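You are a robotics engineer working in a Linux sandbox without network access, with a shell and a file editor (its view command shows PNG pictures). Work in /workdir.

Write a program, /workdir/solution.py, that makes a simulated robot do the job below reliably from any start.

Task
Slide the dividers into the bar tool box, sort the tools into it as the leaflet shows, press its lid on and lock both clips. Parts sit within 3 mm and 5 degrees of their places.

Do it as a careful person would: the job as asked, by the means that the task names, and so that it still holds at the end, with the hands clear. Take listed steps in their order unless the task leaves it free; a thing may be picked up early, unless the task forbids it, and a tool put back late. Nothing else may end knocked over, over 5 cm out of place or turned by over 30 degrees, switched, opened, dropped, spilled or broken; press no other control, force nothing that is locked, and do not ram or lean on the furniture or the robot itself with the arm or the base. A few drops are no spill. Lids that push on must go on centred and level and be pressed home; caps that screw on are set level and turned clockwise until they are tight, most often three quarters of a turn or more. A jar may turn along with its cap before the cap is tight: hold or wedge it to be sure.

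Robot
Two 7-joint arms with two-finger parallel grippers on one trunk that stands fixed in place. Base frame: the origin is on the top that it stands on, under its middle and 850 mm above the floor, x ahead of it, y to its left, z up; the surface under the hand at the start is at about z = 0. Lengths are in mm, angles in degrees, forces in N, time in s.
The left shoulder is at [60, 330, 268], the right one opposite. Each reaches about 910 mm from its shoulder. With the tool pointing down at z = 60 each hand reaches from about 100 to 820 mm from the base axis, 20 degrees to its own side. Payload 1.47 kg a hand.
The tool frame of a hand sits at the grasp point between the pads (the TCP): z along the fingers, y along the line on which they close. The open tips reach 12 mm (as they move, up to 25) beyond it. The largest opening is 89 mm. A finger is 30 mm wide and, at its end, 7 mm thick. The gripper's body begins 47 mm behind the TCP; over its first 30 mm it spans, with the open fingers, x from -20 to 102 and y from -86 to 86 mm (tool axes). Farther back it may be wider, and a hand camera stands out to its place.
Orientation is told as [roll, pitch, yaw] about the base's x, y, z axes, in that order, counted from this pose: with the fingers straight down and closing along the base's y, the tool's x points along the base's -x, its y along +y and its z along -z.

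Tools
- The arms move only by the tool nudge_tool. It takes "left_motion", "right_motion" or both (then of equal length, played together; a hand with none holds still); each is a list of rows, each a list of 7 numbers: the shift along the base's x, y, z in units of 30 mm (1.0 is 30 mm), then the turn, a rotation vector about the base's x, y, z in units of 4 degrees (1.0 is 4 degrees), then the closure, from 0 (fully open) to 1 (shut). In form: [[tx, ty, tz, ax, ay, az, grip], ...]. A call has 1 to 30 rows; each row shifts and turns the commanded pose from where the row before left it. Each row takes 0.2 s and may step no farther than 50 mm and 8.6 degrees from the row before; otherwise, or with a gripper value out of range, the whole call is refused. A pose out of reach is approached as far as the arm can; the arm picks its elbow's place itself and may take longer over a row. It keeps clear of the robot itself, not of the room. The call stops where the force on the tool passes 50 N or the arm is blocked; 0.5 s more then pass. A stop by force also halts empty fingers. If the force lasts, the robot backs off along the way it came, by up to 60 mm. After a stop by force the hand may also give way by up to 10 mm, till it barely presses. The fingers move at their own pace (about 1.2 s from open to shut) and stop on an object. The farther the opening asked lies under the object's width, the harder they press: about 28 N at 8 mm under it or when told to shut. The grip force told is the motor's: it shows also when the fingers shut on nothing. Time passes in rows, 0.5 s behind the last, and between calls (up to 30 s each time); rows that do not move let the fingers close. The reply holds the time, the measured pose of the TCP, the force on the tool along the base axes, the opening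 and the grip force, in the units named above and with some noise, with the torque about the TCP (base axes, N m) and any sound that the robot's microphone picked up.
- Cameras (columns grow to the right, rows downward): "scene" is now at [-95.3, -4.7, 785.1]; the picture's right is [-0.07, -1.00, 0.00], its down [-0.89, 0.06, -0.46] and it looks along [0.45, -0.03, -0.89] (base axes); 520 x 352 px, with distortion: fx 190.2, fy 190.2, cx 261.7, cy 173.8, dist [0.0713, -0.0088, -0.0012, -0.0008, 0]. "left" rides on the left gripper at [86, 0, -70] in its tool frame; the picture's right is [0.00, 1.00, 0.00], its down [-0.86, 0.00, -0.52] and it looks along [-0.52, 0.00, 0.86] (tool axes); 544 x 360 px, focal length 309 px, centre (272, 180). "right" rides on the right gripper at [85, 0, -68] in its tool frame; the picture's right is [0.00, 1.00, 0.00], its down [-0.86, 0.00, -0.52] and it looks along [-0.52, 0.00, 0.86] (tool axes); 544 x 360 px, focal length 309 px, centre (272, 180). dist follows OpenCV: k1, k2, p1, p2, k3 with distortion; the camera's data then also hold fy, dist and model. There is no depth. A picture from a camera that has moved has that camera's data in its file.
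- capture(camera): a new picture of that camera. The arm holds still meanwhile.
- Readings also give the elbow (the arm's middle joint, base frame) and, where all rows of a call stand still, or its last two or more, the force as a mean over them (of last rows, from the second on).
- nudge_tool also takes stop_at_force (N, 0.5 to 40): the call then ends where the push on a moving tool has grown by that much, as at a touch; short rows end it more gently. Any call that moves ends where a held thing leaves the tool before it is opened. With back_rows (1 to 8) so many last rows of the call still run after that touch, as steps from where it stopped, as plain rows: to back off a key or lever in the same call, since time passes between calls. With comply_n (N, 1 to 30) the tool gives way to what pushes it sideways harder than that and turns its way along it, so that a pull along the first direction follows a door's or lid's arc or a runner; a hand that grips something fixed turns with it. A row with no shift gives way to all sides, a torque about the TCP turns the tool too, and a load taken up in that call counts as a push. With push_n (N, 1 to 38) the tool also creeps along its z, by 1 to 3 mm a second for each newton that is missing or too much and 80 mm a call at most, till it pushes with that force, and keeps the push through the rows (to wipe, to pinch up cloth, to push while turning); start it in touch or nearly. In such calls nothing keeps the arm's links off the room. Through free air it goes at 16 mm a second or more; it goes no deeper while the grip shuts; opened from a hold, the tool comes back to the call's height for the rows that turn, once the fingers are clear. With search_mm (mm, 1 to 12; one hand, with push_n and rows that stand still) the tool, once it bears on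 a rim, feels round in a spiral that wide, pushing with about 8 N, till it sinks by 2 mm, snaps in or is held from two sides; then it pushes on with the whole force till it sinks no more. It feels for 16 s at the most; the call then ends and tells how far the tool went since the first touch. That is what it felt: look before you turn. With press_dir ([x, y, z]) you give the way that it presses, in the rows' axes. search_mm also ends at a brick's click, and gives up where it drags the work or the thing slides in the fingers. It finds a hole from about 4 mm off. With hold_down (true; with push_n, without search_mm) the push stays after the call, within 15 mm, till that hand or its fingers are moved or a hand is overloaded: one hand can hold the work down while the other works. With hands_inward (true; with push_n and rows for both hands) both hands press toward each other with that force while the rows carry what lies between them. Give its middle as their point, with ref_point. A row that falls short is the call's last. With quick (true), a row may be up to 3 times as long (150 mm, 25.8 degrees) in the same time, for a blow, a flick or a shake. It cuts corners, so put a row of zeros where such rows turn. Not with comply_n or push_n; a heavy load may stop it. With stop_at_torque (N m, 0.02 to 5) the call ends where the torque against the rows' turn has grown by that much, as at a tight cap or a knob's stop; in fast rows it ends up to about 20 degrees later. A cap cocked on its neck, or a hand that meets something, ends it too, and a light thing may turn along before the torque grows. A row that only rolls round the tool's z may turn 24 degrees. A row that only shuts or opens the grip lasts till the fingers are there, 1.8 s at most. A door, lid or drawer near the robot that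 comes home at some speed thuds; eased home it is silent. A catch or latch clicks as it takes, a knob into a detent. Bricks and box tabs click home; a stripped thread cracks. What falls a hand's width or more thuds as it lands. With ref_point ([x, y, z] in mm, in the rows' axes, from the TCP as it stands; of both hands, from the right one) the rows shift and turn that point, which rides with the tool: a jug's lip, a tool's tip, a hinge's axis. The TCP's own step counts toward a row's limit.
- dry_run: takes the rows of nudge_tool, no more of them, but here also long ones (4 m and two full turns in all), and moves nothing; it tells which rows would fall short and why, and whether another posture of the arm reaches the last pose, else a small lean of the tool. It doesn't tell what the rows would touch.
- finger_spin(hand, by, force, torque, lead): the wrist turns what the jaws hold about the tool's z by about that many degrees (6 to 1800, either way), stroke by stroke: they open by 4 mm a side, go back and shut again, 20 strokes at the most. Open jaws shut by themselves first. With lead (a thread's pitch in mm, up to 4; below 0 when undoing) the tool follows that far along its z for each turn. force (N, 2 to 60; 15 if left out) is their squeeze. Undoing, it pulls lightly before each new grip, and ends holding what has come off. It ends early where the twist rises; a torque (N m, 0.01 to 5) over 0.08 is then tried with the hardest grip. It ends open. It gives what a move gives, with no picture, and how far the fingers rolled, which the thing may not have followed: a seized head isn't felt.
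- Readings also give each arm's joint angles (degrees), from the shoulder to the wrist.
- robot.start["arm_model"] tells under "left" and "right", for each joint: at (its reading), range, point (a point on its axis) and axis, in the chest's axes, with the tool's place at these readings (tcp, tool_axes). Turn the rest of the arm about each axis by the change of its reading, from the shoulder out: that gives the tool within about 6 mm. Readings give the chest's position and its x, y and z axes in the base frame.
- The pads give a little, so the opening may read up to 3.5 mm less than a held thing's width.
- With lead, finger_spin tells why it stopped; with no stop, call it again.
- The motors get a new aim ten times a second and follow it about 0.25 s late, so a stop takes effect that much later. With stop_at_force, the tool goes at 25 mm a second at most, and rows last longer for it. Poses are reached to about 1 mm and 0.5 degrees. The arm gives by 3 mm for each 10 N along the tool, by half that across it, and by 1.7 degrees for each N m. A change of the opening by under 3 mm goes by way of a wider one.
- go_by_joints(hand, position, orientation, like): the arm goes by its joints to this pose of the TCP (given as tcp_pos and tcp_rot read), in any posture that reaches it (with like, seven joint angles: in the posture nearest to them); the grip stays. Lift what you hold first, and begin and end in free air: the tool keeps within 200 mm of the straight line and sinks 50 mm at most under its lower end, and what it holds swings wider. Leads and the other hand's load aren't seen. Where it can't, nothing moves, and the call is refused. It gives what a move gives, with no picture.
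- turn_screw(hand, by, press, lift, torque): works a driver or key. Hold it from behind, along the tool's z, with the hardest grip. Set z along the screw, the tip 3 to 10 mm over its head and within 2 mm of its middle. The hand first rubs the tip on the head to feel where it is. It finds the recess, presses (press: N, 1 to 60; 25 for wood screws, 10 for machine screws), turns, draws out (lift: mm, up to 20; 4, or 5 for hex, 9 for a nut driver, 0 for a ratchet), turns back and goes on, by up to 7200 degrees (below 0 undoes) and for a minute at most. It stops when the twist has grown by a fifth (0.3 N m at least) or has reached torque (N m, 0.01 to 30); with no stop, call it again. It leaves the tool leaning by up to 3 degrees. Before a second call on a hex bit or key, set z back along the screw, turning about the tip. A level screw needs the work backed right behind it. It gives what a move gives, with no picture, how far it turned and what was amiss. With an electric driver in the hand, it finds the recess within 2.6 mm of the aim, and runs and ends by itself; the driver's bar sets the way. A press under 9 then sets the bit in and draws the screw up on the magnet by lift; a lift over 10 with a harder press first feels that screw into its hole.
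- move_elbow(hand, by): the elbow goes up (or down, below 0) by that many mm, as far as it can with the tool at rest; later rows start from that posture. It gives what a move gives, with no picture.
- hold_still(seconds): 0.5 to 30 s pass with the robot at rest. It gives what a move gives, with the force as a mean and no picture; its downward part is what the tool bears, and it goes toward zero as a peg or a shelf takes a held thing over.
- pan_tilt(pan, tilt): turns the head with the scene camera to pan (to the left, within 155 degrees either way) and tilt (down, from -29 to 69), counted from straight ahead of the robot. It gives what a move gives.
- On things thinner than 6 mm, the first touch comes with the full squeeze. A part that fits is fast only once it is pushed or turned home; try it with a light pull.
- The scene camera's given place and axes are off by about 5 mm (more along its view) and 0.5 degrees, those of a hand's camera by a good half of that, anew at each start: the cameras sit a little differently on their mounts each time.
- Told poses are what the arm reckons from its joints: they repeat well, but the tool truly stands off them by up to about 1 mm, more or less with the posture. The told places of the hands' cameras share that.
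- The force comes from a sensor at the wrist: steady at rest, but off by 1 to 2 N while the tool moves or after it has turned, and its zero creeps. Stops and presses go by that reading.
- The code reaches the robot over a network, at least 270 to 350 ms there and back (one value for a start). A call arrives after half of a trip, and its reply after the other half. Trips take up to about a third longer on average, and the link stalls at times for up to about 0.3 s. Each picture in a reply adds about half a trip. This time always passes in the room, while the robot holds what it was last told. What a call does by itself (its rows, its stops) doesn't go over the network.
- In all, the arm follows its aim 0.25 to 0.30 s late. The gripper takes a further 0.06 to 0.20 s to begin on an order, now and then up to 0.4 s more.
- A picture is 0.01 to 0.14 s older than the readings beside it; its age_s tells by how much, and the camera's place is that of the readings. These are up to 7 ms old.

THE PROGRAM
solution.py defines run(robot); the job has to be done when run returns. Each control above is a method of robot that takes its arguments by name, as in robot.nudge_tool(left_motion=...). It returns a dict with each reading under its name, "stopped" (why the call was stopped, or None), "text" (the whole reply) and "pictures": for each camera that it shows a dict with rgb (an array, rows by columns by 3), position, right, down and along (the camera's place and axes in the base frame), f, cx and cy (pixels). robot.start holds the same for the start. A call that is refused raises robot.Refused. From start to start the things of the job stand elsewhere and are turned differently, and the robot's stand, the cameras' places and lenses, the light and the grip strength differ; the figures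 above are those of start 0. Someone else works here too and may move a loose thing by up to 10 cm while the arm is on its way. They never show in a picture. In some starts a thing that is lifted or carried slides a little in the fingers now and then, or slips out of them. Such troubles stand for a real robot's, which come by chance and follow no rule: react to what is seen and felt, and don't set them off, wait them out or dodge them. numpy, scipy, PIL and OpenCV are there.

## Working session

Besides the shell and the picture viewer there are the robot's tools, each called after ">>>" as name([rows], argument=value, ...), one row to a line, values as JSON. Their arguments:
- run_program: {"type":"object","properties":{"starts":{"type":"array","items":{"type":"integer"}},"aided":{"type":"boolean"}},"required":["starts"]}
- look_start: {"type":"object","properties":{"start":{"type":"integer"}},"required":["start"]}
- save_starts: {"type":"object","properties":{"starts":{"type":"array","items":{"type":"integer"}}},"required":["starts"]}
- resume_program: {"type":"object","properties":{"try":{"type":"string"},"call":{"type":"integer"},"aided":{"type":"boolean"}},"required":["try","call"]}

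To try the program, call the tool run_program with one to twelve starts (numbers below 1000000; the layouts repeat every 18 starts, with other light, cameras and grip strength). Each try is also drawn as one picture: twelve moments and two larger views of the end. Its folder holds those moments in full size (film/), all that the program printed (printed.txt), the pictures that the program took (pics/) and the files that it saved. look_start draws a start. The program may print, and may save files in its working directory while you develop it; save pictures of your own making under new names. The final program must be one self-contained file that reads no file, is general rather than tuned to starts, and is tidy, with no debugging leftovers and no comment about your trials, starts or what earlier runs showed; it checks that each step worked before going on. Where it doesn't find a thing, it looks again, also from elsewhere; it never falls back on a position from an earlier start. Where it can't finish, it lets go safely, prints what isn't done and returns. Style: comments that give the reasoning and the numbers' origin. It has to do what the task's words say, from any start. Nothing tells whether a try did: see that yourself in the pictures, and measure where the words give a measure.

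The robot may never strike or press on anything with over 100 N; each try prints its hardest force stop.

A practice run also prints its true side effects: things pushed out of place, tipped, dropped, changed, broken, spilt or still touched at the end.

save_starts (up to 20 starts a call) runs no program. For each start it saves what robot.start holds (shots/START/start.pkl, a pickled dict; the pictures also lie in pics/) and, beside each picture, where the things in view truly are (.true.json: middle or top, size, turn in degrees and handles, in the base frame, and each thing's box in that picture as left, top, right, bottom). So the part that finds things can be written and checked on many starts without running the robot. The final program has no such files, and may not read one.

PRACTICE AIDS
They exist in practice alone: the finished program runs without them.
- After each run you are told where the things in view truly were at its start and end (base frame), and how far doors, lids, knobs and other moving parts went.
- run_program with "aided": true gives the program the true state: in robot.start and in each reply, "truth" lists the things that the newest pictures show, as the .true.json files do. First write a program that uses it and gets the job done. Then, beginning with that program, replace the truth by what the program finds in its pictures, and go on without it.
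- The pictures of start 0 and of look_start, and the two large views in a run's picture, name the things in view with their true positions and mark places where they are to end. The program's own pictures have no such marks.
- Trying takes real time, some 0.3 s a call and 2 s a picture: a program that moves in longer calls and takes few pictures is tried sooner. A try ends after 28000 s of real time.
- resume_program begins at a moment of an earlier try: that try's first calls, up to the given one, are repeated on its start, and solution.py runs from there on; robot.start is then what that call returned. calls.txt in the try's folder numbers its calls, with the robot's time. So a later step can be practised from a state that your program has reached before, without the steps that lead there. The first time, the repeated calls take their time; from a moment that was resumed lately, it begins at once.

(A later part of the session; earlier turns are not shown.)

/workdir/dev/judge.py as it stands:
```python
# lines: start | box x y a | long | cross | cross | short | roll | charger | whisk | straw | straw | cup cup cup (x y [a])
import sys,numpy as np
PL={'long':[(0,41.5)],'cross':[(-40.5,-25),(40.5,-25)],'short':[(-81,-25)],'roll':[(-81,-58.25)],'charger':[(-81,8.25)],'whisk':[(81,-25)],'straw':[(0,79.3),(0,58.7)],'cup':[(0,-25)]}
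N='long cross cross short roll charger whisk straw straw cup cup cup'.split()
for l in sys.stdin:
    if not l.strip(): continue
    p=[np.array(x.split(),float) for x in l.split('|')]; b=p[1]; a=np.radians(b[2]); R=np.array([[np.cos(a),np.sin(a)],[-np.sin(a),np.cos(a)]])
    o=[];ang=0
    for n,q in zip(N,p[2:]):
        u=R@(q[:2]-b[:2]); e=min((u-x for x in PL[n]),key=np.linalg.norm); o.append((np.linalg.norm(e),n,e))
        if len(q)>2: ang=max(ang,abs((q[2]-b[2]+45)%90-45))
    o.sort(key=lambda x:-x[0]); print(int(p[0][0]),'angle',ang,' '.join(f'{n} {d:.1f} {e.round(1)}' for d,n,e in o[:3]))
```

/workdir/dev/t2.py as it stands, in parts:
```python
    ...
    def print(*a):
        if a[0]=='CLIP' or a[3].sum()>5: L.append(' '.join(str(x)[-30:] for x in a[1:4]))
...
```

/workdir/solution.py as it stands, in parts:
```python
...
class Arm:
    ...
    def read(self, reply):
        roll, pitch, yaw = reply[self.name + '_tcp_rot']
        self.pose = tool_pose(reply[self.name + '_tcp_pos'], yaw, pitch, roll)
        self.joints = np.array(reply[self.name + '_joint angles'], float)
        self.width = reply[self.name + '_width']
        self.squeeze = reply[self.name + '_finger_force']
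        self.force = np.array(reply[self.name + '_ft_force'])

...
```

>>> run_program(starts=[212,213,214,215,216,217,218,219,220,221,222,223])

```text
start 212: the program ran to its end; ended at 1224 s after 563 calls; force stops 0; side effects: none; picture: runs/048_start212/film.png
truly, at the start (base frame, mm): bar tool box middle [203.0, -126.0, 43.0], turned -177.0 degrees; long divider middle [295.0, 321.0, 34.0], turned 0.0 degrees; cross divider middle [370.0, 281.0, 34.0], turned 0.0 degrees; cross divider middle [220.0, 281.0, 34.0], turned 0.0 degrees; short divider middle [200.0, 241.0, 34.0], turned 0.0 degrees; sticker roll middle [193.0, 158.0, 26.0], turned 34.0 degrees; spare charger middle [392.0, -69.0, 29.0], turned -75.0 degrees; cased whisk middle [28.0, 203.0, 53.0], turned 99.0 degrees; straw bundle middle [293.0, -274.0, 15.0], turned -2.0 degrees; straw bundle middle [278.0, -311.0, 15.0], turned -2.0 degrees; small measuring cup middle [235.0, 390.0, 24.0], turned -37.0 degrees; small measuring cup middle [182.0, 25.0, 24.0], turned -92.0 degrees; small measuring cup middle [427.0, 215.0, 30.0], turned 139.0 degrees; tool box lid middle [279.0, -431.0, 24.0], turned -2.0 degrees; left lid clip middle [341.0, -118.0, 58.0], turned to 149.6 degrees (shut 0.0, open 150.0); water pitcher lid middle [566.0, 438.0, 288.0], turned -111.0 degrees
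truly, at the end (base frame, mm): bar tool box middle [238.0, -115.0, 43.0], turned 157.0 degrees; long divider middle [222.0, -154.0, 32.0], turned -24.0 degrees; cross divider middle [285.0, -109.0, 32.0], turned -113.0 degrees; cross divider middle [210.0, -77.0, 32.0], turned 67.0 degrees; short divider middle [323.0, -125.0, 32.0], turned 157.0 degrees; sticker roll middle [336.0, -95.0, 24.0], turned -79.0 degrees; spare charger middle [308.0, -155.0, 33.0], turned 157.0 degrees; cased whisk middle [172.0, -60.0, 31.0], turned 156.0 degrees; straw bundle middle [214.0, -169.0, 13.0], turned -24.0 degrees; straw bundle middle [207.0, -189.0, 13.0], turned 157.0 degrees; small measuring cup middle [249.0, -92.0, 56.0], turned -61.0 degrees; small measuring cup middle [249.0, -91.0, 42.0], turned -27.0 degrees; small measuring cup middle [249.0, -91.0, 28.0], turned 132.0 degrees; tool box lid middle [238.0, -115.0, 97.0], turned -23.0 degrees; water pitcher lid middle [566.0, 438.0, 288.0], turned -111.0 degrees; right tool tray middle [280.0, -395.0, 5.0], turned -92.0 degrees
truly, parts that move: left lid clip turns from 0 (shut) to 150 (open) degrees: 149.6 at the start, -0 to 150 on the way, -0 at the end; right lid clip turns from 0 (shut) to 150 (open) degrees: 149.6 at the start, -0 to 150 on the way, -0 at the end; left bench drawer slides from 0 (shut) to 340 (open) mm: 0 at the start, 0 to 0 on the way, 0 at the end
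right cross divider: the left arm finds no clear way to [229. 282. 169.]
short divider: the left arm finds no clear way to [209. 239. 178.]
The box is packed, shut and locked.

start 213: the program ran to its end; ended at 1136 s after 497 calls; force stops 0; side effects: none; picture: runs/048_start213/film.png
truly, at the start (base frame, mm): bar tool box middle [333.0, -34.0, 43.0], turned -86.0 degrees; long divider middle [332.0, 407.0, 34.0], turned 0.0 degrees; cross divider middle [407.0, 367.0, 34.0], turned 0.0 degrees; cross divider middle [257.0, 368.0, 34.0], turned 0.0 degrees; short divider middle [237.0, 328.0, 34.0], turned 0.0 degrees; sticker roll middle [240.0, 280.0, 26.0], turned 100.0 degrees; spare charger middle [171.0, -142.0, 29.0], turned 122.0 degrees; cased whisk middle [415.0, 277.0, 59.0], turned -97.0 degrees; straw bundle middle [344.0, -256.0, 15.0], turned -3.0 degrees; straw bundle middle [329.0, -293.0, 15.0], turned -3.0 degrees; small measuring cup middle [127.0, 46.0, 24.0], turned -94.0 degrees; small measuring cup middle [266.0, 184.0, 30.0], turned -37.0 degrees; small measuring cup middle [450.0, 198.0, 30.0], turned -170.0 degrees; tool box lid middle [329.0, -413.0, 24.0], turned -3.0 degrees; right lid clip middle [342.0, -172.0, 58.0], turned to 149.5 degrees (shut 0.0, open 150.0); tool box leaflet middle [634.0, -21.0, 133.0], turned -88.0 degrees
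truly, at the end (base frame, mm): bar tool box middle [333.0, -30.0, 43.0], turned -87.0 degrees; long divider middle [374.0, -26.0, 32.0], turned -87.0 degrees; cross divider middle [305.0, 9.0, 32.0], turned 4.0 degrees; cross divider middle [310.0, -71.0, 32.0], turned 4.0 degrees; short divider middle [303.0, 49.0, 32.0], turned -87.0 degrees; sticker roll middle [271.0, 49.0, 24.0], turned -109.0 degrees; spare charger middle [337.0, 51.0, 33.0], turned -87.0 degrees; cased whisk middle [312.0, -113.0, 31.0], turned 92.0 degrees; straw bundle middle [391.0, -28.0, 13.0], turned 93.0 degrees; straw bundle middle [412.0, -23.0, 13.0], turned 94.0 degrees; small measuring cup middle [309.0, -32.0, 42.0], turned -56.0 degrees; small measuring cup middle [309.0, -31.0, 56.0], turned -52.0 degrees; small measuring cup middle [308.0, -31.0, 28.0], turned 175.0 degrees; tool box lid middle [333.0, -30.0, 97.0], turned 93.0 degrees; water pitcher lid middle [616.0, 488.0, 288.0], turned -111.0 degrees; right tool tray middle [331.0, -377.0, 5.0], turned -93.0 degrees
truly, parts that move: right lid clip turns from 0 (shut) to 150 (open) degrees: 149.5 at the start, -0 to 150 on the way, -0 at the end; left lid clip turns from 0 (shut) to 150 (open) degrees: 149.5 at the start, -0 to 150 on the way, -0 at the end; middle bench drawer slides from 0 (shut) to 340 (open) mm: 0 at the start, 0 to 0 on the way, 0 at the end
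charger: the fingers did not get down to it
sticker roll: it was not where it had been seen
The box is packed, shut and locked.

start 214: the program ran to its end; ended at 1204 s after 553 calls; force stops 0; side effects: none; picture: runs/048_start214/film.png
truly, at the start (base frame, mm): bar tool box middle [232.0, -72.0, 43.0], turned 6.0 degrees; long divider middle [345.0, 371.0, 34.0], turned 0.0 degrees; cross divider middle [420.0, 331.0, 34.0], turned 0.0 degrees; cross divider middle [270.0, 331.0, 34.0], turned 0.0 degrees; short divider middle [250.0, 291.0, 34.0], turned 0.0 degrees; sticker roll middle [290.0, 246.0, 26.0], turned -91.0 degrees; spare charger middle [376.0, 201.0, 35.0], turned 84.0 degrees; cased whisk middle [424.0, 267.0, 59.0], turned 2.0 degrees; straw bundle middle [353.0, -253.0, 15.0], turned 0.0 degrees; straw bundle middle [339.0, -291.0, 15.0], turned 0.0 degrees; small measuring cup middle [326.0, 485.0, 24.0], turned 142.0 degrees; small measuring cup middle [460.0, 166.0, 30.0], turned 140.0 degrees; small measuring cup middle [58.0, 88.0, 24.0], turned -112.0 degrees; tool box lid middle [345.0, -411.0, 24.0], turned 0.0 degrees; right lid clip middle [370.0, -59.0, 58.0], turned to 149.6 degrees (shut 0.0, open 150.0); tool box leaflet middle [653.0, -50.0, 133.0], turned -86.0 degrees
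truly, at the end (base frame, mm): bar tool box middle [267.0, -61.0, 43.0], turned -21.0 degrees; long divider middle [281.0, -22.0, 32.0], turned -21.0 degrees; cross divider middle [220.0, -70.0, 32.0], turned -111.0 degrees; cross divider middle [296.0, -98.0, 32.0], turned -111.0 degrees; short divider middle [182.0, -55.0, 32.0], turned -21.0 degrees; sticker roll middle [171.0, -87.0, 24.0], turned -93.0 degrees; spare charger middle [195.0, -25.0, 33.0], turned 159.0 degrees; cased whisk middle [332.0, -113.0, 31.0], turned -21.0 degrees; straw bundle middle [288.0, -4.0, 13.0], turned -21.0 degrees; straw bundle middle [296.0, 14.0, 13.0], turned -21.0 degrees; small measuring cup middle [259.0, -84.0, 42.0], turned 83.0 degrees; small measuring cup middle [259.0, -84.0, 28.0], turned 155.0 degrees; small measuring cup middle [260.0, -84.0, 56.0], turned -171.0 degrees; tool box lid middle [267.0, -61.0, 97.0], turned -21.0 degrees; water pitcher lid middle [616.0, 488.0, 288.0], turned -111.0 degrees
truly, parts that move: right lid clip turns from 0 (shut) to 150 (open) degrees: 149.6 at the start, -0 to 150 on the way, -0 at the end; left lid clip turns from 0 (shut) to 150 (open) degrees: 149.6 at the start, -0 to 150 on the way, -0 at the end; middle bench drawer slides from 0 (shut) to 340 (open) mm: 0 at the start, 0 to 0 on the way, 0 at the end
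whisk: the fingers did not get down to it
The box is packed, shut and locked.

start 215: the program ran to its end; ended at 1123 s after 497 calls; force stops 0; side effects: none; picture: runs/048_start215/film.png
truly, at the start (base frame, mm): bar tool box middle [346.0, -156.0, 43.0], turned -93.0 degrees; long divider middle [345.0, 271.0, 34.0], turned 0.0 degrees; cross divider middle [420.0, 231.0, 34.0], turned 0.0 degrees; cross divider middle [270.0, 231.0, 34.0], turned 0.0 degrees; short divider middle [250.0, 191.0, 34.0], turned 0.0 degrees; sticker roll middle [104.0, -8.0, 20.0], turned 156.0 degrees; spare charger middle [69.0, 135.0, 29.0], turned 76.0 degrees; cased whisk middle [398.0, 52.0, 59.0], turned 96.0 degrees; straw bundle middle [363.0, -351.0, 15.0], turned -1.0 degrees; straw bundle middle [491.0, -163.0, 9.0], turned -95.0 degrees; small measuring cup middle [188.0, -232.0, 24.0], turned -21.0 degrees; small measuring cup middle [334.0, 353.0, 24.0], turned 159.0 degrees; small measuring cup middle [295.0, 71.0, 30.0], turned 176.0 degrees; tool box lid middle [352.0, -508.0, 24.0], turned -1.0 degrees; right lid clip middle [339.0, -294.0, 58.0], turned to 149.5 degrees (shut 0.0, open 150.0); tool box leaflet middle [634.0, -142.0, 133.0], turned -89.0 degrees
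truly, at the end (base frame, mm): bar tool box middle [348.0, -147.0, 43.0], turned -93.0 degrees; long divider middle [390.0, -148.0, 32.0], turned 87.0 degrees; cross divider middle [325.0, -105.0, 32.0], turned -3.0 degrees; cross divider middle [321.0, -186.0, 32.0], turned -3.0 degrees; short divider middle [327.0, -65.0, 32.0], turned -93.0 degrees; sticker roll middle [295.0, -63.0, 24.0], turned 135.0 degrees; spare charger middle [360.0, -66.0, 33.0], turned 87.0 degrees; cased whisk middle [318.0, -226.0, 31.0], turned 87.0 degrees; straw bundle middle [407.0, -149.0, 13.0], turned 87.0 degrees; straw bundle middle [427.0, -151.0, 13.0], turned -94.0 degrees; small measuring cup middle [323.0, -147.0, 56.0], turned 64.0 degrees; small measuring cup middle [323.0, -146.0, 42.0], turned 83.0 degrees; small measuring cup middle [323.0, -145.0, 28.0], turned 138.0 degrees; tool box lid middle [348.0, -147.0, 97.0], turned 87.0 degrees; water pitcher lid middle [616.0, 388.0, 288.0], turned -111.0 degrees; right lid clip middle [340.0, -276.0, 85.0], turned to -0.0 degrees (shut 0.0, open 150.0)
truly, parts that move: right lid clip turns from 0 (shut) to 150 (open) degrees: 149.5 at the start, -0 to 150 on the way, -0 at the end; left lid clip turns from 0 (shut) to 150 (open) degrees: 149.5 at the start, -0 to 150 on the way, -0 at the end; middle bench drawer slides from 0 (shut) to 340 (open) mm: 0 at the start, 0 to 0 on the way, 0 at the end
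The box is packed, shut and locked.

start 216: the program ran to its end; ended at 1047 s after 470 calls; force stops 0; side effects: none; picture: runs/048_start216/film.png
truly, at the start (base frame, mm): bar tool box middle [333.0, -66.0, 43.0], turned -90.0 degrees; long divider middle [345.0, 371.0, 34.0], turned 0.0 degrees; cross divider middle [420.0, 331.0, 34.0], turned 0.0 degrees; cross divider middle [270.0, 331.0, 34.0], turned 0.0 degrees; short divider middle [250.0, 291.0, 34.0], turned 0.0 degrees; sticker roll middle [270.0, 237.0, 26.0], turned -90.0 degrees; spare charger middle [511.0, 55.0, 29.0], turned 47.0 degrees; cased whisk middle [564.0, 282.0, 53.0], turned -8.0 degrees; straw bundle middle [336.0, -253.0, 15.0], turned -5.0 degrees; straw bundle middle [319.0, -290.0, 15.0], turned -5.0 degrees; small measuring cup middle [87.0, 31.0, 24.0], turned -180.0 degrees; small measuring cup middle [301.0, 447.0, 24.0], turned 71.0 degrees; small measuring cup middle [461.0, 136.0, 30.0], turned -79.0 degrees; tool box lid middle [314.0, -410.0, 24.0], turned -5.0 degrees; left lid clip middle [333.0, 73.0, 58.0], turned to 149.5 degrees (shut 0.0, open 150.0); right lid clip middle [333.0, -204.0, 58.0], turned to 149.5 degrees (shut 0.0, open 150.0)
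truly, at the end (base frame, mm): bar tool box middle [333.0, -61.0, 43.0], turned -91.0 degrees; long divider middle [375.0, -61.0, 32.0], turned -91.0 degrees; cross divider middle [309.0, -20.0, 32.0], turned -1.0 degrees; cross divider middle [308.0, -101.0, 32.0], turned -1.0 degrees; short divider middle [310.0, 20.0, 32.0], turned 89.0 degrees; sticker roll middle [276.0, 21.0, 24.0], turned -162.0 degrees; spare charger middle [344.0, 19.0, 33.0], turned 89.0 degrees; cased whisk middle [307.0, -141.0, 31.0], turned -91.0 degrees; straw bundle middle [393.0, -62.0, 13.0], turned 89.0 degrees; straw bundle middle [413.0, -63.0, 13.0], turned 89.0 degrees; small measuring cup middle [308.0, -62.0, 56.0], turned -127.0 degrees; small measuring cup middle [308.0, -60.0, 28.0], turned -57.0 degrees; small measuring cup middle [308.0, -61.0, 42.0], turned -43.0 degrees; tool box lid middle [333.0, -61.0, 97.0], turned 89.0 degrees; water pitcher lid middle [616.0, 488.0, 288.0], turned -111.0 degrees; right tool tray middle [317.0, -374.0, 5.0], turned -95.0 degrees
truly, parts that move: left lid clip turns from 0 (shut) to 150 (open) degrees: 149.5 at the start, -0 to 150 on the way, -0 at the end; right lid clip turns from 0 (shut) to 150 (open) degrees: 149.5 at the start, -0 to 150 on the way, -0 at the end; middle bench drawer slides from 0 (shut) to 340 (open) mm: 0 at the start, 0 to 0 on the way, 0 at the end
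The box is packed, shut and locked.

start 217: the program ran to its end; ended at 1231 s after 552 calls; force stops 0; side effects: none; picture: runs/048_start217/film.png
truly, at the start (base frame, mm): bar tool box middle [243.0, -99.0, 43.0], turned -4.0 degrees; long divider middle [345.0, 371.0, 34.0], turned 0.0 degrees; cross divider middle [420.0, 331.0, 34.0], turned 0.0 degrees; cross divider middle [270.0, 331.0, 34.0], turned 0.0 degrees; short divider middle [250.0, 291.0, 34.0], turned 0.0 degrees; sticker roll middle [116.0, 70.0, 20.0], turned 76.0 degrees; spare charger middle [267.0, 152.0, 35.0], turned -72.0 degrees; cased whisk middle [278.0, 489.0, 53.0], turned 59.0 degrees; straw bundle middle [433.0, -101.0, 9.0], turned -93.0 degrees; straw bundle middle [368.0, -292.0, 15.0], turned -4.0 degrees; small measuring cup middle [99.0, 206.0, 24.0], turned -113.0 degrees; small measuring cup middle [386.0, 55.0, 24.0], turned -8.0 degrees; small measuring cup middle [424.0, 237.0, 30.0], turned -102.0 degrees; tool box lid middle [365.0, -412.0, 24.0], turned -4.0 degrees; right lid clip middle [381.0, -108.0, 58.0], turned to 149.6 degrees (shut 0.0, open 150.0); tool box leaflet middle [624.0, 7.0, 133.0], turned -93.0 degrees
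truly, at the end (base frame, mm): bar tool box middle [263.0, -100.0, 43.0], turned -16.0 degrees; long divider middle [274.0, -60.0, 32.0], turned -16.0 degrees; cross divider middle [217.0, -113.0, 32.0], turned -106.0 degrees; cross divider middle [295.0, -135.0, 32.0], turned -106.0 degrees; short divider middle [178.0, -101.0, 32.0], turned -16.0 degrees; sticker roll middle [170.0, -133.0, 24.0], turned 76.0 degrees; spare charger middle [187.0, -69.0, 33.0], turned 164.0 degrees; cased whisk middle [334.0, -145.0, 31.0], turned -16.0 degrees; straw bundle middle [280.0, -44.0, 13.0], turned -17.0 degrees; straw bundle middle [286.0, -23.0, 13.0], turned -16.0 degrees; small measuring cup middle [255.0, -124.0, 42.0], turned -63.0 degrees; small measuring cup middle [256.0, -123.0, 56.0], turned -114.0 degrees; small measuring cup middle [256.0, -123.0, 28.0], turned -99.0 degrees; tool box lid middle [263.0, -100.0, 97.0], turned -16.0 degrees; water pitcher lid middle [616.0, 488.0, 288.0], turned -111.0 degrees
truly, parts that move: right lid clip turns from 0 (shut) to 150 (open) degrees: 149.6 at the start, -0 to 150 on the way, -0 at the end; left lid clip turns from 0 (shut) to 150 (open) degrees: 149.6 at the start, -0 to 150 on the way, -0 at the end; middle bench drawer slides from 0 (shut) to 340 (open) mm: 0 at the start, 0 to 0 on the way, 0 at the end
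The box is packed, shut and locked.

start 218: the program ran to its end; ended at 1311 s after 559 calls; force stops 0; side effects: none; picture: runs/048_start218/film.png
truly, at the start (base frame, mm): bar tool box middle [310.0, -167.0, 43.0], turned -84.0 degrees; long divider middle [357.0, 286.0, 34.0], turned 1.0 degrees; cross divider middle [432.0, 247.0, 34.0], turned 1.0 degrees; cross divider middle [282.0, 245.0, 34.0], turned 1.0 degrees; short divider middle [262.0, 205.0, 34.0], turned 1.0 degrees; sticker roll middle [146.0, 170.0, 20.0], turned -56.0 degrees; spare charger middle [101.0, -58.0, 29.0], turned -84.0 degrees; cased whisk middle [377.0, 183.0, 59.0], turned 7.0 degrees; straw bundle middle [326.0, -348.0, 15.0], turned -1.0 degrees; straw bundle middle [312.0, -385.0, 15.0], turned -1.0 degrees; small measuring cup middle [273.0, 53.0, 30.0], turned 41.0 degrees; small measuring cup middle [477.0, 52.0, 30.0], turned -110.0 degrees; small measuring cup middle [507.0, -116.0, 24.0], turned 1.0 degrees; tool box lid middle [316.0, -505.0, 24.0], turned -1.0 degrees; left lid clip middle [295.0, -29.0, 58.0], turned to 149.5 degrees (shut 0.0, open 150.0); right lid clip middle [325.0, -304.0, 58.0], turned to 149.5 degrees (shut 0.0, open 150.0)
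truly, at the end (base frame, mm): bar tool box middle [313.0, -168.0, 43.0], turned -85.0 degrees; long divider middle [354.0, -163.0, 32.0], turned 95.0 degrees; cross divider middle [285.0, -130.0, 32.0], turned 6.0 degrees; cross divider middle [292.0, -210.0, 32.0], turned 6.0 degrees; short divider middle [281.0, -90.0, 32.0], turned -84.0 degrees; sticker roll middle [248.0, -93.0, 24.0], turned -15.0 degrees; spare charger middle [313.0, -87.0, 33.0], turned -85.0 degrees; cased whisk middle [296.0, -252.0, 31.0], turned -85.0 degrees; straw bundle middle [373.0, -164.0, 13.0], turned 95.0 degrees; straw bundle middle [392.0, -161.0, 13.0], turned 95.0 degrees; small measuring cup middle [287.0, -171.0, 56.0], turned -134.0 degrees; small measuring cup middle [288.0, -171.0, 42.0], turned -162.0 degrees; small measuring cup middle [287.0, -171.0, 28.0], turned -31.0 degrees; tool box lid middle [313.0, -168.0, 97.0], turned 95.0 degrees; right lid clip middle [325.0, -296.0, 85.0], turned to -0.0 degrees (shut 0.0, open 150.0); right tool tray middle [317.0, -469.0, 5.0], turned -91.0 degrees
truly, parts that move: left lid clip turns from 0 (shut) to 150 (open) degrees: 149.5 at the start, -0 to 150 on the way, -0 at the end; right lid clip turns from 0 (shut) to 150 (open) degrees: 149.5 at the start, -0 to 150 on the way, -0 at the end
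The box is packed, shut and locked.

start 219: the program ran to its end; ended at 1158 s after 530 calls; force stops 0; side effects: none; picture: runs/048_start219/film.png
truly, at the start (base frame, mm): bar tool box middle [309.0, -175.0, 43.0], turned -176.0 degrees; long divider middle [345.0, 271.0, 34.0], turned 0.0 degrees; cross divider middle [420.0, 231.0, 34.0], turned 0.0 degrees; cross divider middle [270.0, 231.0, 34.0], turned 0.0 degrees; short divider middle [250.0, 191.0, 34.0], turned 0.0 degrees; sticker roll middle [270.0, 137.0, 26.0], turned -90.0 degrees; spare charger middle [233.0, 364.0, 29.0], turned -30.0 degrees; cased whisk middle [437.0, 137.0, 59.0], turned 158.0 degrees; straw bundle middle [342.0, -348.0, 15.0], turned -11.0 degrees; straw bundle middle [321.0, -383.0, 15.0], turned -11.0 degrees; small measuring cup middle [223.0, 47.0, 30.0], turned -72.0 degrees; small measuring cup middle [371.0, -4.0, 24.0], turned -60.0 degrees; small measuring cup middle [466.0, 35.0, 30.0], turned 135.0 degrees; tool box lid middle [305.0, -502.0, 24.0], turned -11.0 degrees; left lid clip middle [448.0, -164.0, 58.0], turned to 149.6 degrees (shut 0.0, open 150.0); water pitcher lid middle [616.0, 388.0, 288.0], turned -111.0 degrees
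truly, at the end (base frame, mm): bar tool box middle [317.0, -173.0, 43.0], turned -176.0 degrees; long divider middle [321.0, -214.0, 32.0], turned 4.0 degrees; cross divider middle [356.0, -145.0, 32.0], turned -85.0 degrees; cross divider middle [275.0, -151.0, 32.0], turned -85.0 degrees; short divider middle [397.0, -142.0, 32.0], turned 4.0 degrees; sticker roll middle [394.0, -110.0, 24.0], turned -69.0 degrees; spare charger middle [398.0, -173.0, 33.0], turned -176.0 degrees; cased whisk middle [235.0, -153.0, 31.0], turned 4.0 degrees; straw bundle middle [321.0, -232.0, 13.0], turned 4.0 degrees; straw bundle middle [323.0, -253.0, 13.0], turned 4.0 degrees; small measuring cup middle [316.0, -148.0, 28.0], turned -14.0 degrees; small measuring cup middle [315.0, -149.0, 56.0], turned -148.0 degrees; small measuring cup middle [316.0, -148.0, 42.0], turned 175.0 degrees; tool box lid middle [317.0, -173.0, 97.0], turned 4.0 degrees; right tool tray middle [311.0, -467.0, 5.0], turned -101.0 degrees; water pitcher lid middle [616.0, 388.0, 288.0], turned -111.0 degrees
truly, parts that move: left lid clip turns from 0 (shut) to 150 (open) degrees: 149.6 at the start, -0 to 150 on the way, -0 at the end; right lid clip turns from 0 (shut) to 150 (open) degrees: 149.6 at the start, -0 to 150 on the way, -0 at the end; left bench drawer slides from 0 (shut) to 340 (open) mm: 0 at the start, 0 to 0 on the way, 0 at the end
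The box is packed, shut and locked.

start 220: the program ran to its end; ended at 1042 s after 467 calls; force stops 0; side effects: none; picture: runs/048_start220/film.png
truly, at the start (base frame, mm): bar tool box middle [317.0, -15.0, 43.0], turned 91.0 degrees; long divider middle [345.0, 421.0, 34.0], turned 0.0 degrees; cross divider middle [420.0, 381.0, 34.0], turned 0.0 degrees; cross divider middle [270.0, 381.0, 34.0], turned 0.0 degrees; short divider middle [250.0, 341.0, 34.0], turned 0.0 degrees; sticker roll middle [368.0, 536.0, 20.0], turned -54.0 degrees; spare charger middle [451.0, 216.0, 35.0], turned -39.0 degrees; cased whisk middle [262.0, 536.0, 53.0], turned -115.0 degrees; straw bundle middle [310.0, -202.0, 15.0], turned 0.0 degrees; straw bundle middle [296.0, -240.0, 15.0], turned 0.0 degrees; small measuring cup middle [233.0, 256.0, 30.0], turned 5.0 degrees; small measuring cup middle [70.0, 82.0, 24.0], turned -75.0 degrees; small measuring cup middle [485.0, 74.0, 24.0], turned 111.0 degrees; tool box lid middle [301.0, -360.0, 24.0], turned 0.0 degrees; right lid clip middle [315.0, 123.0, 58.0], turned to 149.6 degrees (shut 0.0, open 150.0); left tool tray middle [345.0, 305.0, 10.0], turned -90.0 degrees
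truly, at the end (base frame, mm): bar tool box middle [319.0, -13.0, 43.0], turned 91.0 degrees; long divider middle [277.0, -15.0, 32.0], turned -89.0 degrees; cross divider middle [345.0, -53.0, 32.0], turned 2.0 degrees; cross divider middle [342.0, 28.0, 32.0], turned -178.0 degrees; short divider middle [346.0, -93.0, 32.0], turned -89.0 degrees; sticker roll middle [379.0, -92.0, 24.0], turned 142.0 degrees; spare charger middle [311.0, -93.0, 33.0], turned -89.0 degrees; cased whisk middle [341.0, 69.0, 31.0], turned -89.0 degrees; straw bundle middle [260.0, -15.0, 13.0], turned -89.0 degrees; straw bundle middle [239.0, -15.0, 13.0], turned 92.0 degrees; small measuring cup middle [345.0, -13.0, 28.0], turned 97.0 degrees; small measuring cup middle [344.0, -12.0, 56.0], turned -37.0 degrees; small measuring cup middle [344.0, -13.0, 42.0], turned 169.0 degrees; tool box lid middle [319.0, -13.0, 97.0], turned 91.0 degrees; water pitcher lid middle [616.0, 538.0, 288.0], turned -111.0 degrees
truly, parts that move: right lid clip turns from 0 (shut) to 150 (open) degrees: 149.6 at the start, -0 to 150 on the way, -0 at the end; left lid clip turns from 0 (shut) to 150 (open) degrees: 149.6 at the start, -0 to 150 on the way, -0 at the end; middle bench drawer slides from 0 (shut) to 340 (open) mm: 0 at the start, 0 to 0 on the way, 0 at the end
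The box is packed, shut and locked.

start 221: the program ran to its end; ended at 1080 s after 471 calls; force stops 0; side effects: none; picture: runs/048_start221/film.png
truly, at the start (base frame, mm): bar tool box middle [358.0, -161.0, 43.0], turned -95.0 degrees; long divider middle [345.0, 271.0, 34.0], turned 0.0 degrees; cross divider middle [420.0, 231.0, 34.0], turned 0.0 degrees; cross divider middle [270.0, 231.0, 34.0], turned 0.0 degrees; short divider middle [250.0, 191.0, 34.0], turned 0.0 degrees; sticker roll middle [79.0, -128.0, 20.0], turned -57.0 degrees; spare charger middle [502.0, -154.0, 29.0], turned 119.0 degrees; cased whisk middle [568.0, 166.0, 53.0], turned -149.0 degrees; straw bundle middle [339.0, -355.0, 15.0], turned 3.0 degrees; straw bundle middle [327.0, -394.0, 15.0], turned 3.0 degrees; small measuring cup middle [109.0, 60.0, 24.0], turned -146.0 degrees; small measuring cup middle [316.0, 360.0, 24.0], turned -93.0 degrees; small measuring cup middle [462.0, 36.0, 30.0], turned -40.0 degrees; tool box lid middle [340.0, -514.0, 24.0], turned 3.0 degrees; left lid clip middle [370.0, -23.0, 58.0], turned to 149.6 degrees (shut 0.0, open 150.0); right lid clip middle [346.0, -299.0, 58.0], turned to 149.6 degrees (shut 0.0, open 150.0)
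truly, at the end (base frame, mm): bar tool box middle [356.0, -163.0, 43.0], turned -96.0 degrees; long divider middle [397.0, -166.0, 32.0], turned 84.0 degrees; cross divider middle [335.0, -120.0, 32.0], turned -5.0 degrees; cross divider middle [326.0, -201.0, 32.0], turned -5.0 degrees; short divider middle [339.0, -79.0, 32.0], turned 85.0 degrees; sticker roll middle [306.0, -77.0, 24.0], turned 153.0 degrees; spare charger middle [371.0, -83.0, 33.0], turned 84.0 degrees; cased whisk middle [322.0, -242.0, 31.0], turned -96.0 degrees; straw bundle middle [414.0, -170.0, 13.0], turned 85.0 degrees; straw bundle middle [435.0, -171.0, 13.0], turned 84.0 degrees; small measuring cup middle [331.0, -160.0, 42.0], turned -96.0 degrees; small measuring cup middle [332.0, -161.0, 56.0], turned 171.0 degrees; small measuring cup middle [331.0, -160.0, 28.0], turned -27.0 degrees; tool box lid middle [356.0, -163.0, 97.0], turned 84.0 degrees; right lid clip middle [343.0, -291.0, 85.0], turned to -0.0 degrees (shut 0.0, open 150.0); right tool tray middle [338.0, -478.0, 5.0], turned -87.0 degrees
truly, parts that move: left lid clip turns from 0 (shut) to 150 (open) degrees: 149.6 at the start, -0 to 150 on the way, -0 at the end; right lid clip turns from 0 (shut) to 150 (open) degrees: 149.6 at the start, -0 to 150 on the way, -0 at the end; middle bench drawer slides from 0 (shut) to 340 (open) mm: 0 at the start, 0 to 0 on the way, 0 at the end
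The box is packed, shut and locked.

start 222: the program ran to its end; ended at 1021 s after 471 calls; force stops 0; side effects: none; picture: runs/048_start222/film.png
truly, at the start (base frame, mm): bar tool box middle [356.0, -80.0, 43.0], turned -15.0 degrees; long divider middle [345.0, 371.0, 34.0], turned 0.0 degrees; cross divider middle [420.0, 331.0, 34.0], turned 0.0 degrees; cross divider middle [270.0, 331.0, 34.0], turned 0.0 degrees; short divider middle [250.0, 291.0, 34.0], turned 0.0 degrees; sticker roll middle [350.0, 276.0, 26.0], turned -2.0 degrees; spare charger middle [316.0, 89.0, 29.0], turned 60.0 degrees; cased whisk middle [568.0, 266.0, 53.0], turned 127.0 degrees; straw bundle middle [350.0, -247.0, 15.0], turned -1.0 degrees; straw bundle middle [336.0, -285.0, 15.0], turned -1.0 degrees; small measuring cup middle [220.0, 96.0, 24.0], turned 177.0 degrees; small measuring cup middle [125.0, 123.0, 24.0], turned 35.0 degrees; small measuring cup middle [470.0, 147.0, 30.0], turned -166.0 degrees; tool box lid middle [339.0, -405.0, 24.0], turned -1.0 degrees; right lid clip middle [490.0, -116.0, 58.0], turned to 149.6 degrees (shut 0.0, open 150.0); left lid clip middle [222.0, -44.0, 58.0], turned to 149.6 degrees (shut 0.0, open 150.0)
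truly, at the end (base frame, mm): bar tool box middle [353.0, -84.0, 43.0], turned -15.0 degrees; long divider middle [362.0, -43.0, 32.0], turned -15.0 degrees; cross divider middle [307.0, -97.0, 32.0], turned -104.0 degrees; cross divider middle [386.0, -117.0, 32.0], turned -104.0 degrees; short divider middle [268.0, -87.0, 32.0], turned -14.0 degrees; sticker roll middle [259.0, -119.0, 24.0], turned -16.0 degrees; spare charger middle [277.0, -56.0, 33.0], turned -14.0 degrees; cased whisk middle [426.0, -128.0, 31.0], turned 165.0 degrees; straw bundle middle [368.0, -26.0, 13.0], turned -15.0 degrees; straw bundle middle [372.0, -6.0, 13.0], turned -15.0 degrees; small measuring cup middle [347.0, -108.0, 56.0], turned 57.0 degrees; small measuring cup middle [347.0, -108.0, 42.0], turned 75.0 degrees; small measuring cup middle [348.0, -107.0, 28.0], turned 10.0 degrees; tool box lid middle [353.0, -84.0, 97.0], turned -14.0 degrees; water pitcher lid middle [616.0, 488.0, 288.0], turned -111.0 degrees
truly, parts that move: right lid clip turns from 0 (shut) to 150 (open) degrees: 149.6 at the start, -0 to 150 on the way, -0 at the end; left lid clip turns from 0 (shut) to 150 (open) degrees: 149.6 at the start, -0 to 150 on the way, -0 at the end; middle bench drawer slides from 0 (shut) to 340 (open) mm: 0 at the start, 0 to 0 on the way, 0 at the end
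The box is packed, shut and locked.

start 223: the program ran to its end; ended at 1038 s after 484 calls; force stops 0; side effects: none; picture: runs/048_start223/film.png
truly, at the start (base frame, mm): bar tool box middle [259.0, -118.0, 43.0], turned 179.0 degrees; long divider middle [345.0, 371.0, 34.0], turned 0.0 degrees; cross divider middle [420.0, 331.0, 34.0], turned 0.0 degrees; cross divider middle [270.0, 331.0, 34.0], turned 0.0 degrees; short divider middle [250.0, 291.0, 34.0], turned 0.0 degrees; sticker roll middle [352.0, 467.0, 20.0], turned -120.0 degrees; spare charger middle [541.0, 241.0, 29.0], turned 157.0 degrees; cased whisk middle [388.0, 184.0, 59.0], turned 93.0 degrees; straw bundle middle [358.0, -257.0, 15.0], turned 1.0 degrees; straw bundle middle [345.0, -295.0, 15.0], turned 1.0 degrees; small measuring cup middle [98.0, 150.0, 24.0], turned 124.0 degrees; small measuring cup middle [288.0, 50.0, 24.0], turned 112.0 degrees; small measuring cup middle [485.0, -78.0, 24.0], turned 94.0 degrees; tool box lid middle [353.0, -415.0, 24.0], turned 1.0 degrees; left lid clip middle [398.0, -120.0, 58.0], turned to 149.6 degrees (shut 0.0, open 150.0); left tool tray middle [345.0, 255.0, 10.0], turned -90.0 degrees
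truly, at the end (base frame, mm): bar tool box middle [266.0, -122.0, 43.0], turned 179.0 degrees; long divider middle [266.0, -163.0, 32.0], turned -1.0 degrees; cross divider middle [307.0, -97.0, 32.0], turned -90.0 degrees; cross divider middle [226.0, -97.0, 32.0], turned -90.0 degrees; short divider middle [348.0, -98.0, 32.0], turned 179.0 degrees; sticker roll middle [347.0, -65.0, 24.0], turned 98.0 degrees; spare charger middle [347.0, -130.0, 33.0], turned 180.0 degrees; cased whisk middle [186.0, -94.0, 31.0], turned 179.0 degrees; straw bundle middle [265.0, -182.0, 13.0], turned -1.0 degrees; straw bundle middle [264.0, -201.0, 13.0], turned 179.0 degrees; small measuring cup middle [266.0, -97.0, 56.0], turned 179.0 degrees; small measuring cup middle [267.0, -97.0, 42.0], turned 23.0 degrees; small measuring cup middle [268.0, -97.0, 28.0], turned 57.0 degrees; tool box lid middle [266.0, -122.0, 97.0], turned -1.0 degrees; water pitcher lid middle [616.0, 488.0, 288.0], turned -111.0 degrees
truly, parts that move: left lid clip turns from 0 (shut) to 150 (open) degrees: 149.6 at the start, -0 to 150 on the way, -0 at the end; right lid clip turns from 0 (shut) to 150 (open) degrees: 149.6 at the start, -0 to 150 on the way, -0 at the end; middle bench drawer slides from 0 (shut) to 340 (open) mm: 0 at the start, 0 to 0 on the way, 0 at the end
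The box is packed, shut and locked.
```

```bash
cd /workdir/dev && python3 judge.py <<'E'
212|238 -115 157|222 -154 -24|285 -109 -113|210 -77 67|323 -125 157|336 -95|308 -155 157|172 -60 156|214 -169 -24|207 -189 157|249 -92|249 -91|249 -91
213|333 -30 -87|374 -26 -87|305 9 4|310 -71 4|303 49 -87|271 49|337 51 -87|312 -113 92|391 -28 93|412 -23 94|309 -32|309 -31|308 -31
214|267 -61 -21|281 -22 -21|220 -70 -111|296 -98 -111|182 -55 -21|171 -87|195 -25 159|332 -113 -21|288 -4 -21|296 14 -21|259 -84|259 -84|260 -84
215|348 -147 -93|390 -148 87|325 -105 -3|321 -186 -3|327 -65 -93|295 -63|360 -66 87|318 -226 87|407 -149 87|427 -151 -94|323 -147|323 -146|323 -145
216|333 -61 -91|375 -61 -91|309 -20 -1|308 -101 -1|310 20 89|276 21|344 19 89|307 -141 -91|393 -62 89|413 -63 89|308 -62|308 -60|308 -61
217|263 -100 -16|274 -60 -16|217 -113 -106|295 -135 -106|178 -101 -16|170 -133|187 -69 164|334 -145 -16|280 -44 -17|286 -23 -16|255 -124|256 -123|256 -123
218|313 -168 -85|354 -163 95|285 -130 6|292 -210 6|281 -90 -84|248 -93|313 -87 -85|296 -252 -85|373 -164 95|392 -161 95|287 -171|288 -171|287 -171
219|317 -173 -176|321 -214 4|356 -145 -85|275 -151 -85|397 -142 4|394 -110|398 -173 -176|235 -153 4|321 -232 4|323 -253 4|316 -148|315 -149|316 -148
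220|319 -13 91|277 -15 -89|345 -53 2|342 28 -178|346 -93 -89|379 -92|311 -93 -89|341 69 -89|260 -15 -89|239 -15 92|345 -13|344 -12|344 -13
221|356 -163 -96|397 -166 84|335 -120 -5|326 -201 -5|339 -79 85|306 -77|371 -83 84|322 -242 -96|414 -170 85|435 -171 84|331 -160|332 -161|331 -160
222|353 -84 -14.5|362 -43 -15|307 -97 -104|386 -117 -104|268 -87 -14|259 -119|277 -56 -14|426 -128 165|368 -26 -15|372 -6 -15|347 -108|347 -108|348 -107
223|266 -122 179|266 -163 -1|307 -97 -90|226 -97 -90|348 -98 179|347 -65|347 -130 180|186 -94 179|265 -182 -1|264 -201 179|266 -97|267 -97|268 -97
E
```

```text
212 angle 1.0 roll 2.1 [-1.4  1.5] cup 1.6 [-0.7 -1.4] cup 1.6 [-0.7 -1.4]
213 angle 1.0 straw 2.9 [-2.9 -0. ] long 1.9 [-1.8 -0.3] straw 1.2 [ 1.  -0.7]
214 angle 0 straw 2.2 [-0.8  2. ] cup 2.0 [1.7 1. ] whisk 1.7 [-1.7 -0.3]
215 angle 1.0 cup 1.3 [1.3 0. ] long 1.3 [-1.2  0.5] straw 1.1 [-1.1  0.3]
216 angle 0 charger 1.6 [0.8 1.4] cup 1.4 [1.4 0. ] straw 1.3 [-0.   1.3]
217 angle 1.0 straw 1.4 [0.9 1.1] whisk 1.4 [-0.3  1.3] roll 1.1 [0.7 0.9]
218 angle 1.0 straw 1.9 [1.2 1.4] long 1.4 [-1.4 -0.2] whisk 1.4 [1.2 0.7]
219 angle 1.0 charger 2.6 [ 0.2 -2.6] long 1.2 [-1.1 -0.3] short 1.0 [-1.  -0.3]
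220 angle 1.0 whisk 1.7 [0.6 1.6] charger 1.6 [1.2 1.1] long 1.4 [-1.3  0.5]
221 angle 1.0 charger 1.7 [-0.1 -1.7] long 1.4 [-1.3 -0.4] whisk 1.3 [ 1.1 -0.6]
222 angle 0.5 cup 1.7 [0.9 1.5] long 1.6 [-1.6  0.4] straw 1.5 [-1.1  1. ]
223 angle 1.0 whisk 1.7 [-0.5 -1.6] charger 1.7 [-0.1 -1.7] cup 1.6 [-1.6 -0. ]
```

View /workdir/runs/048_start212/film.png

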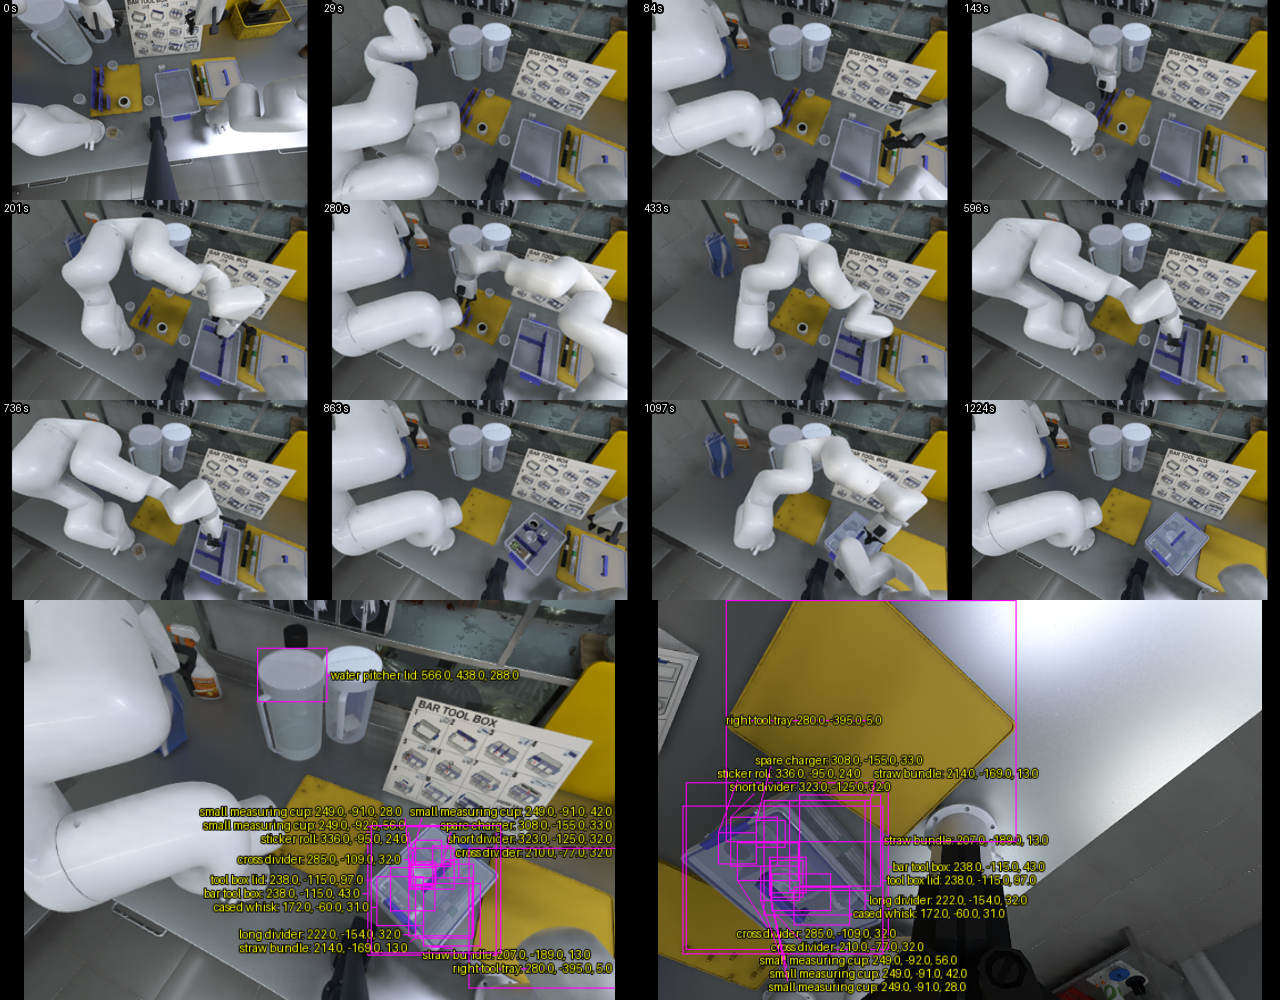

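```bash
cd /workdir && python3 - <<'E'
import ast, re, collections
src = open('solution.py').read(); t = ast.parse(src)
used = collections.Counter()
for n in ast.walk(t):
    if isinstance(n, ast.Name) and isinstance(n.ctx, ast.Load): used[n.id] += 1
    if isinstance(n, ast.Attribute) and isinstance(n.ctx, ast.Load): used[n.attr] += 1
d = set()
for n in ast.walk(t):
    if isinstance(n, (ast.FunctionDef, ast.ClassDef)): d.add(n.name)
    if isinstance(n, ast.Name) and isinstance(n.ctx, ast.Store): d.add(n.id)
    if isinstance(n, ast.Attribute) and isinstance(n.ctx, ast.Store): d.add(n.attr)
    if isinstance(n, ast.alias): d.add(n.asname or n.name)
print('unused:', sorted(x for x in d if not used[x]))
E
grep -nE "^import|^from|print\(" solution.py; grep -niE "\btrial|layout|\bruns? 0|debug|todo|pickle|imwrite|np\.(load|save)|\bopen\(" solution.py; md5sum solution.py runs/047_start200/solution.py runs/048_start223/solution.py
```

```text
unused: ['_', 'run']
7:import collections
8:import contextlib
9:import itertools
11:import cv2
12:import numpy as np
13:from scipy.spatial.transform import Rotation
2118:                print(f'{thing.name}: {trouble}')
2215:            print(f'box: {trouble}')
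2275:                print(f'{name}: {trouble}')
2316:                print(f'The {arm.name} arm stays where it is: {trouble}')
2324:        print(f'Stopped: {trouble!r}')
2328:    print(f'Not done: {", ".join(undone)}.' if undone else 'The box is packed, shut and locked.')
32438ae2157212663bb2dc25aa23327c  solution.py
32438ae2157212663bb2dc25aa23327c  runs/047_start200/solution.py
32438ae2157212663bb2dc25aa23327c  runs/048_start223/solution.py
```

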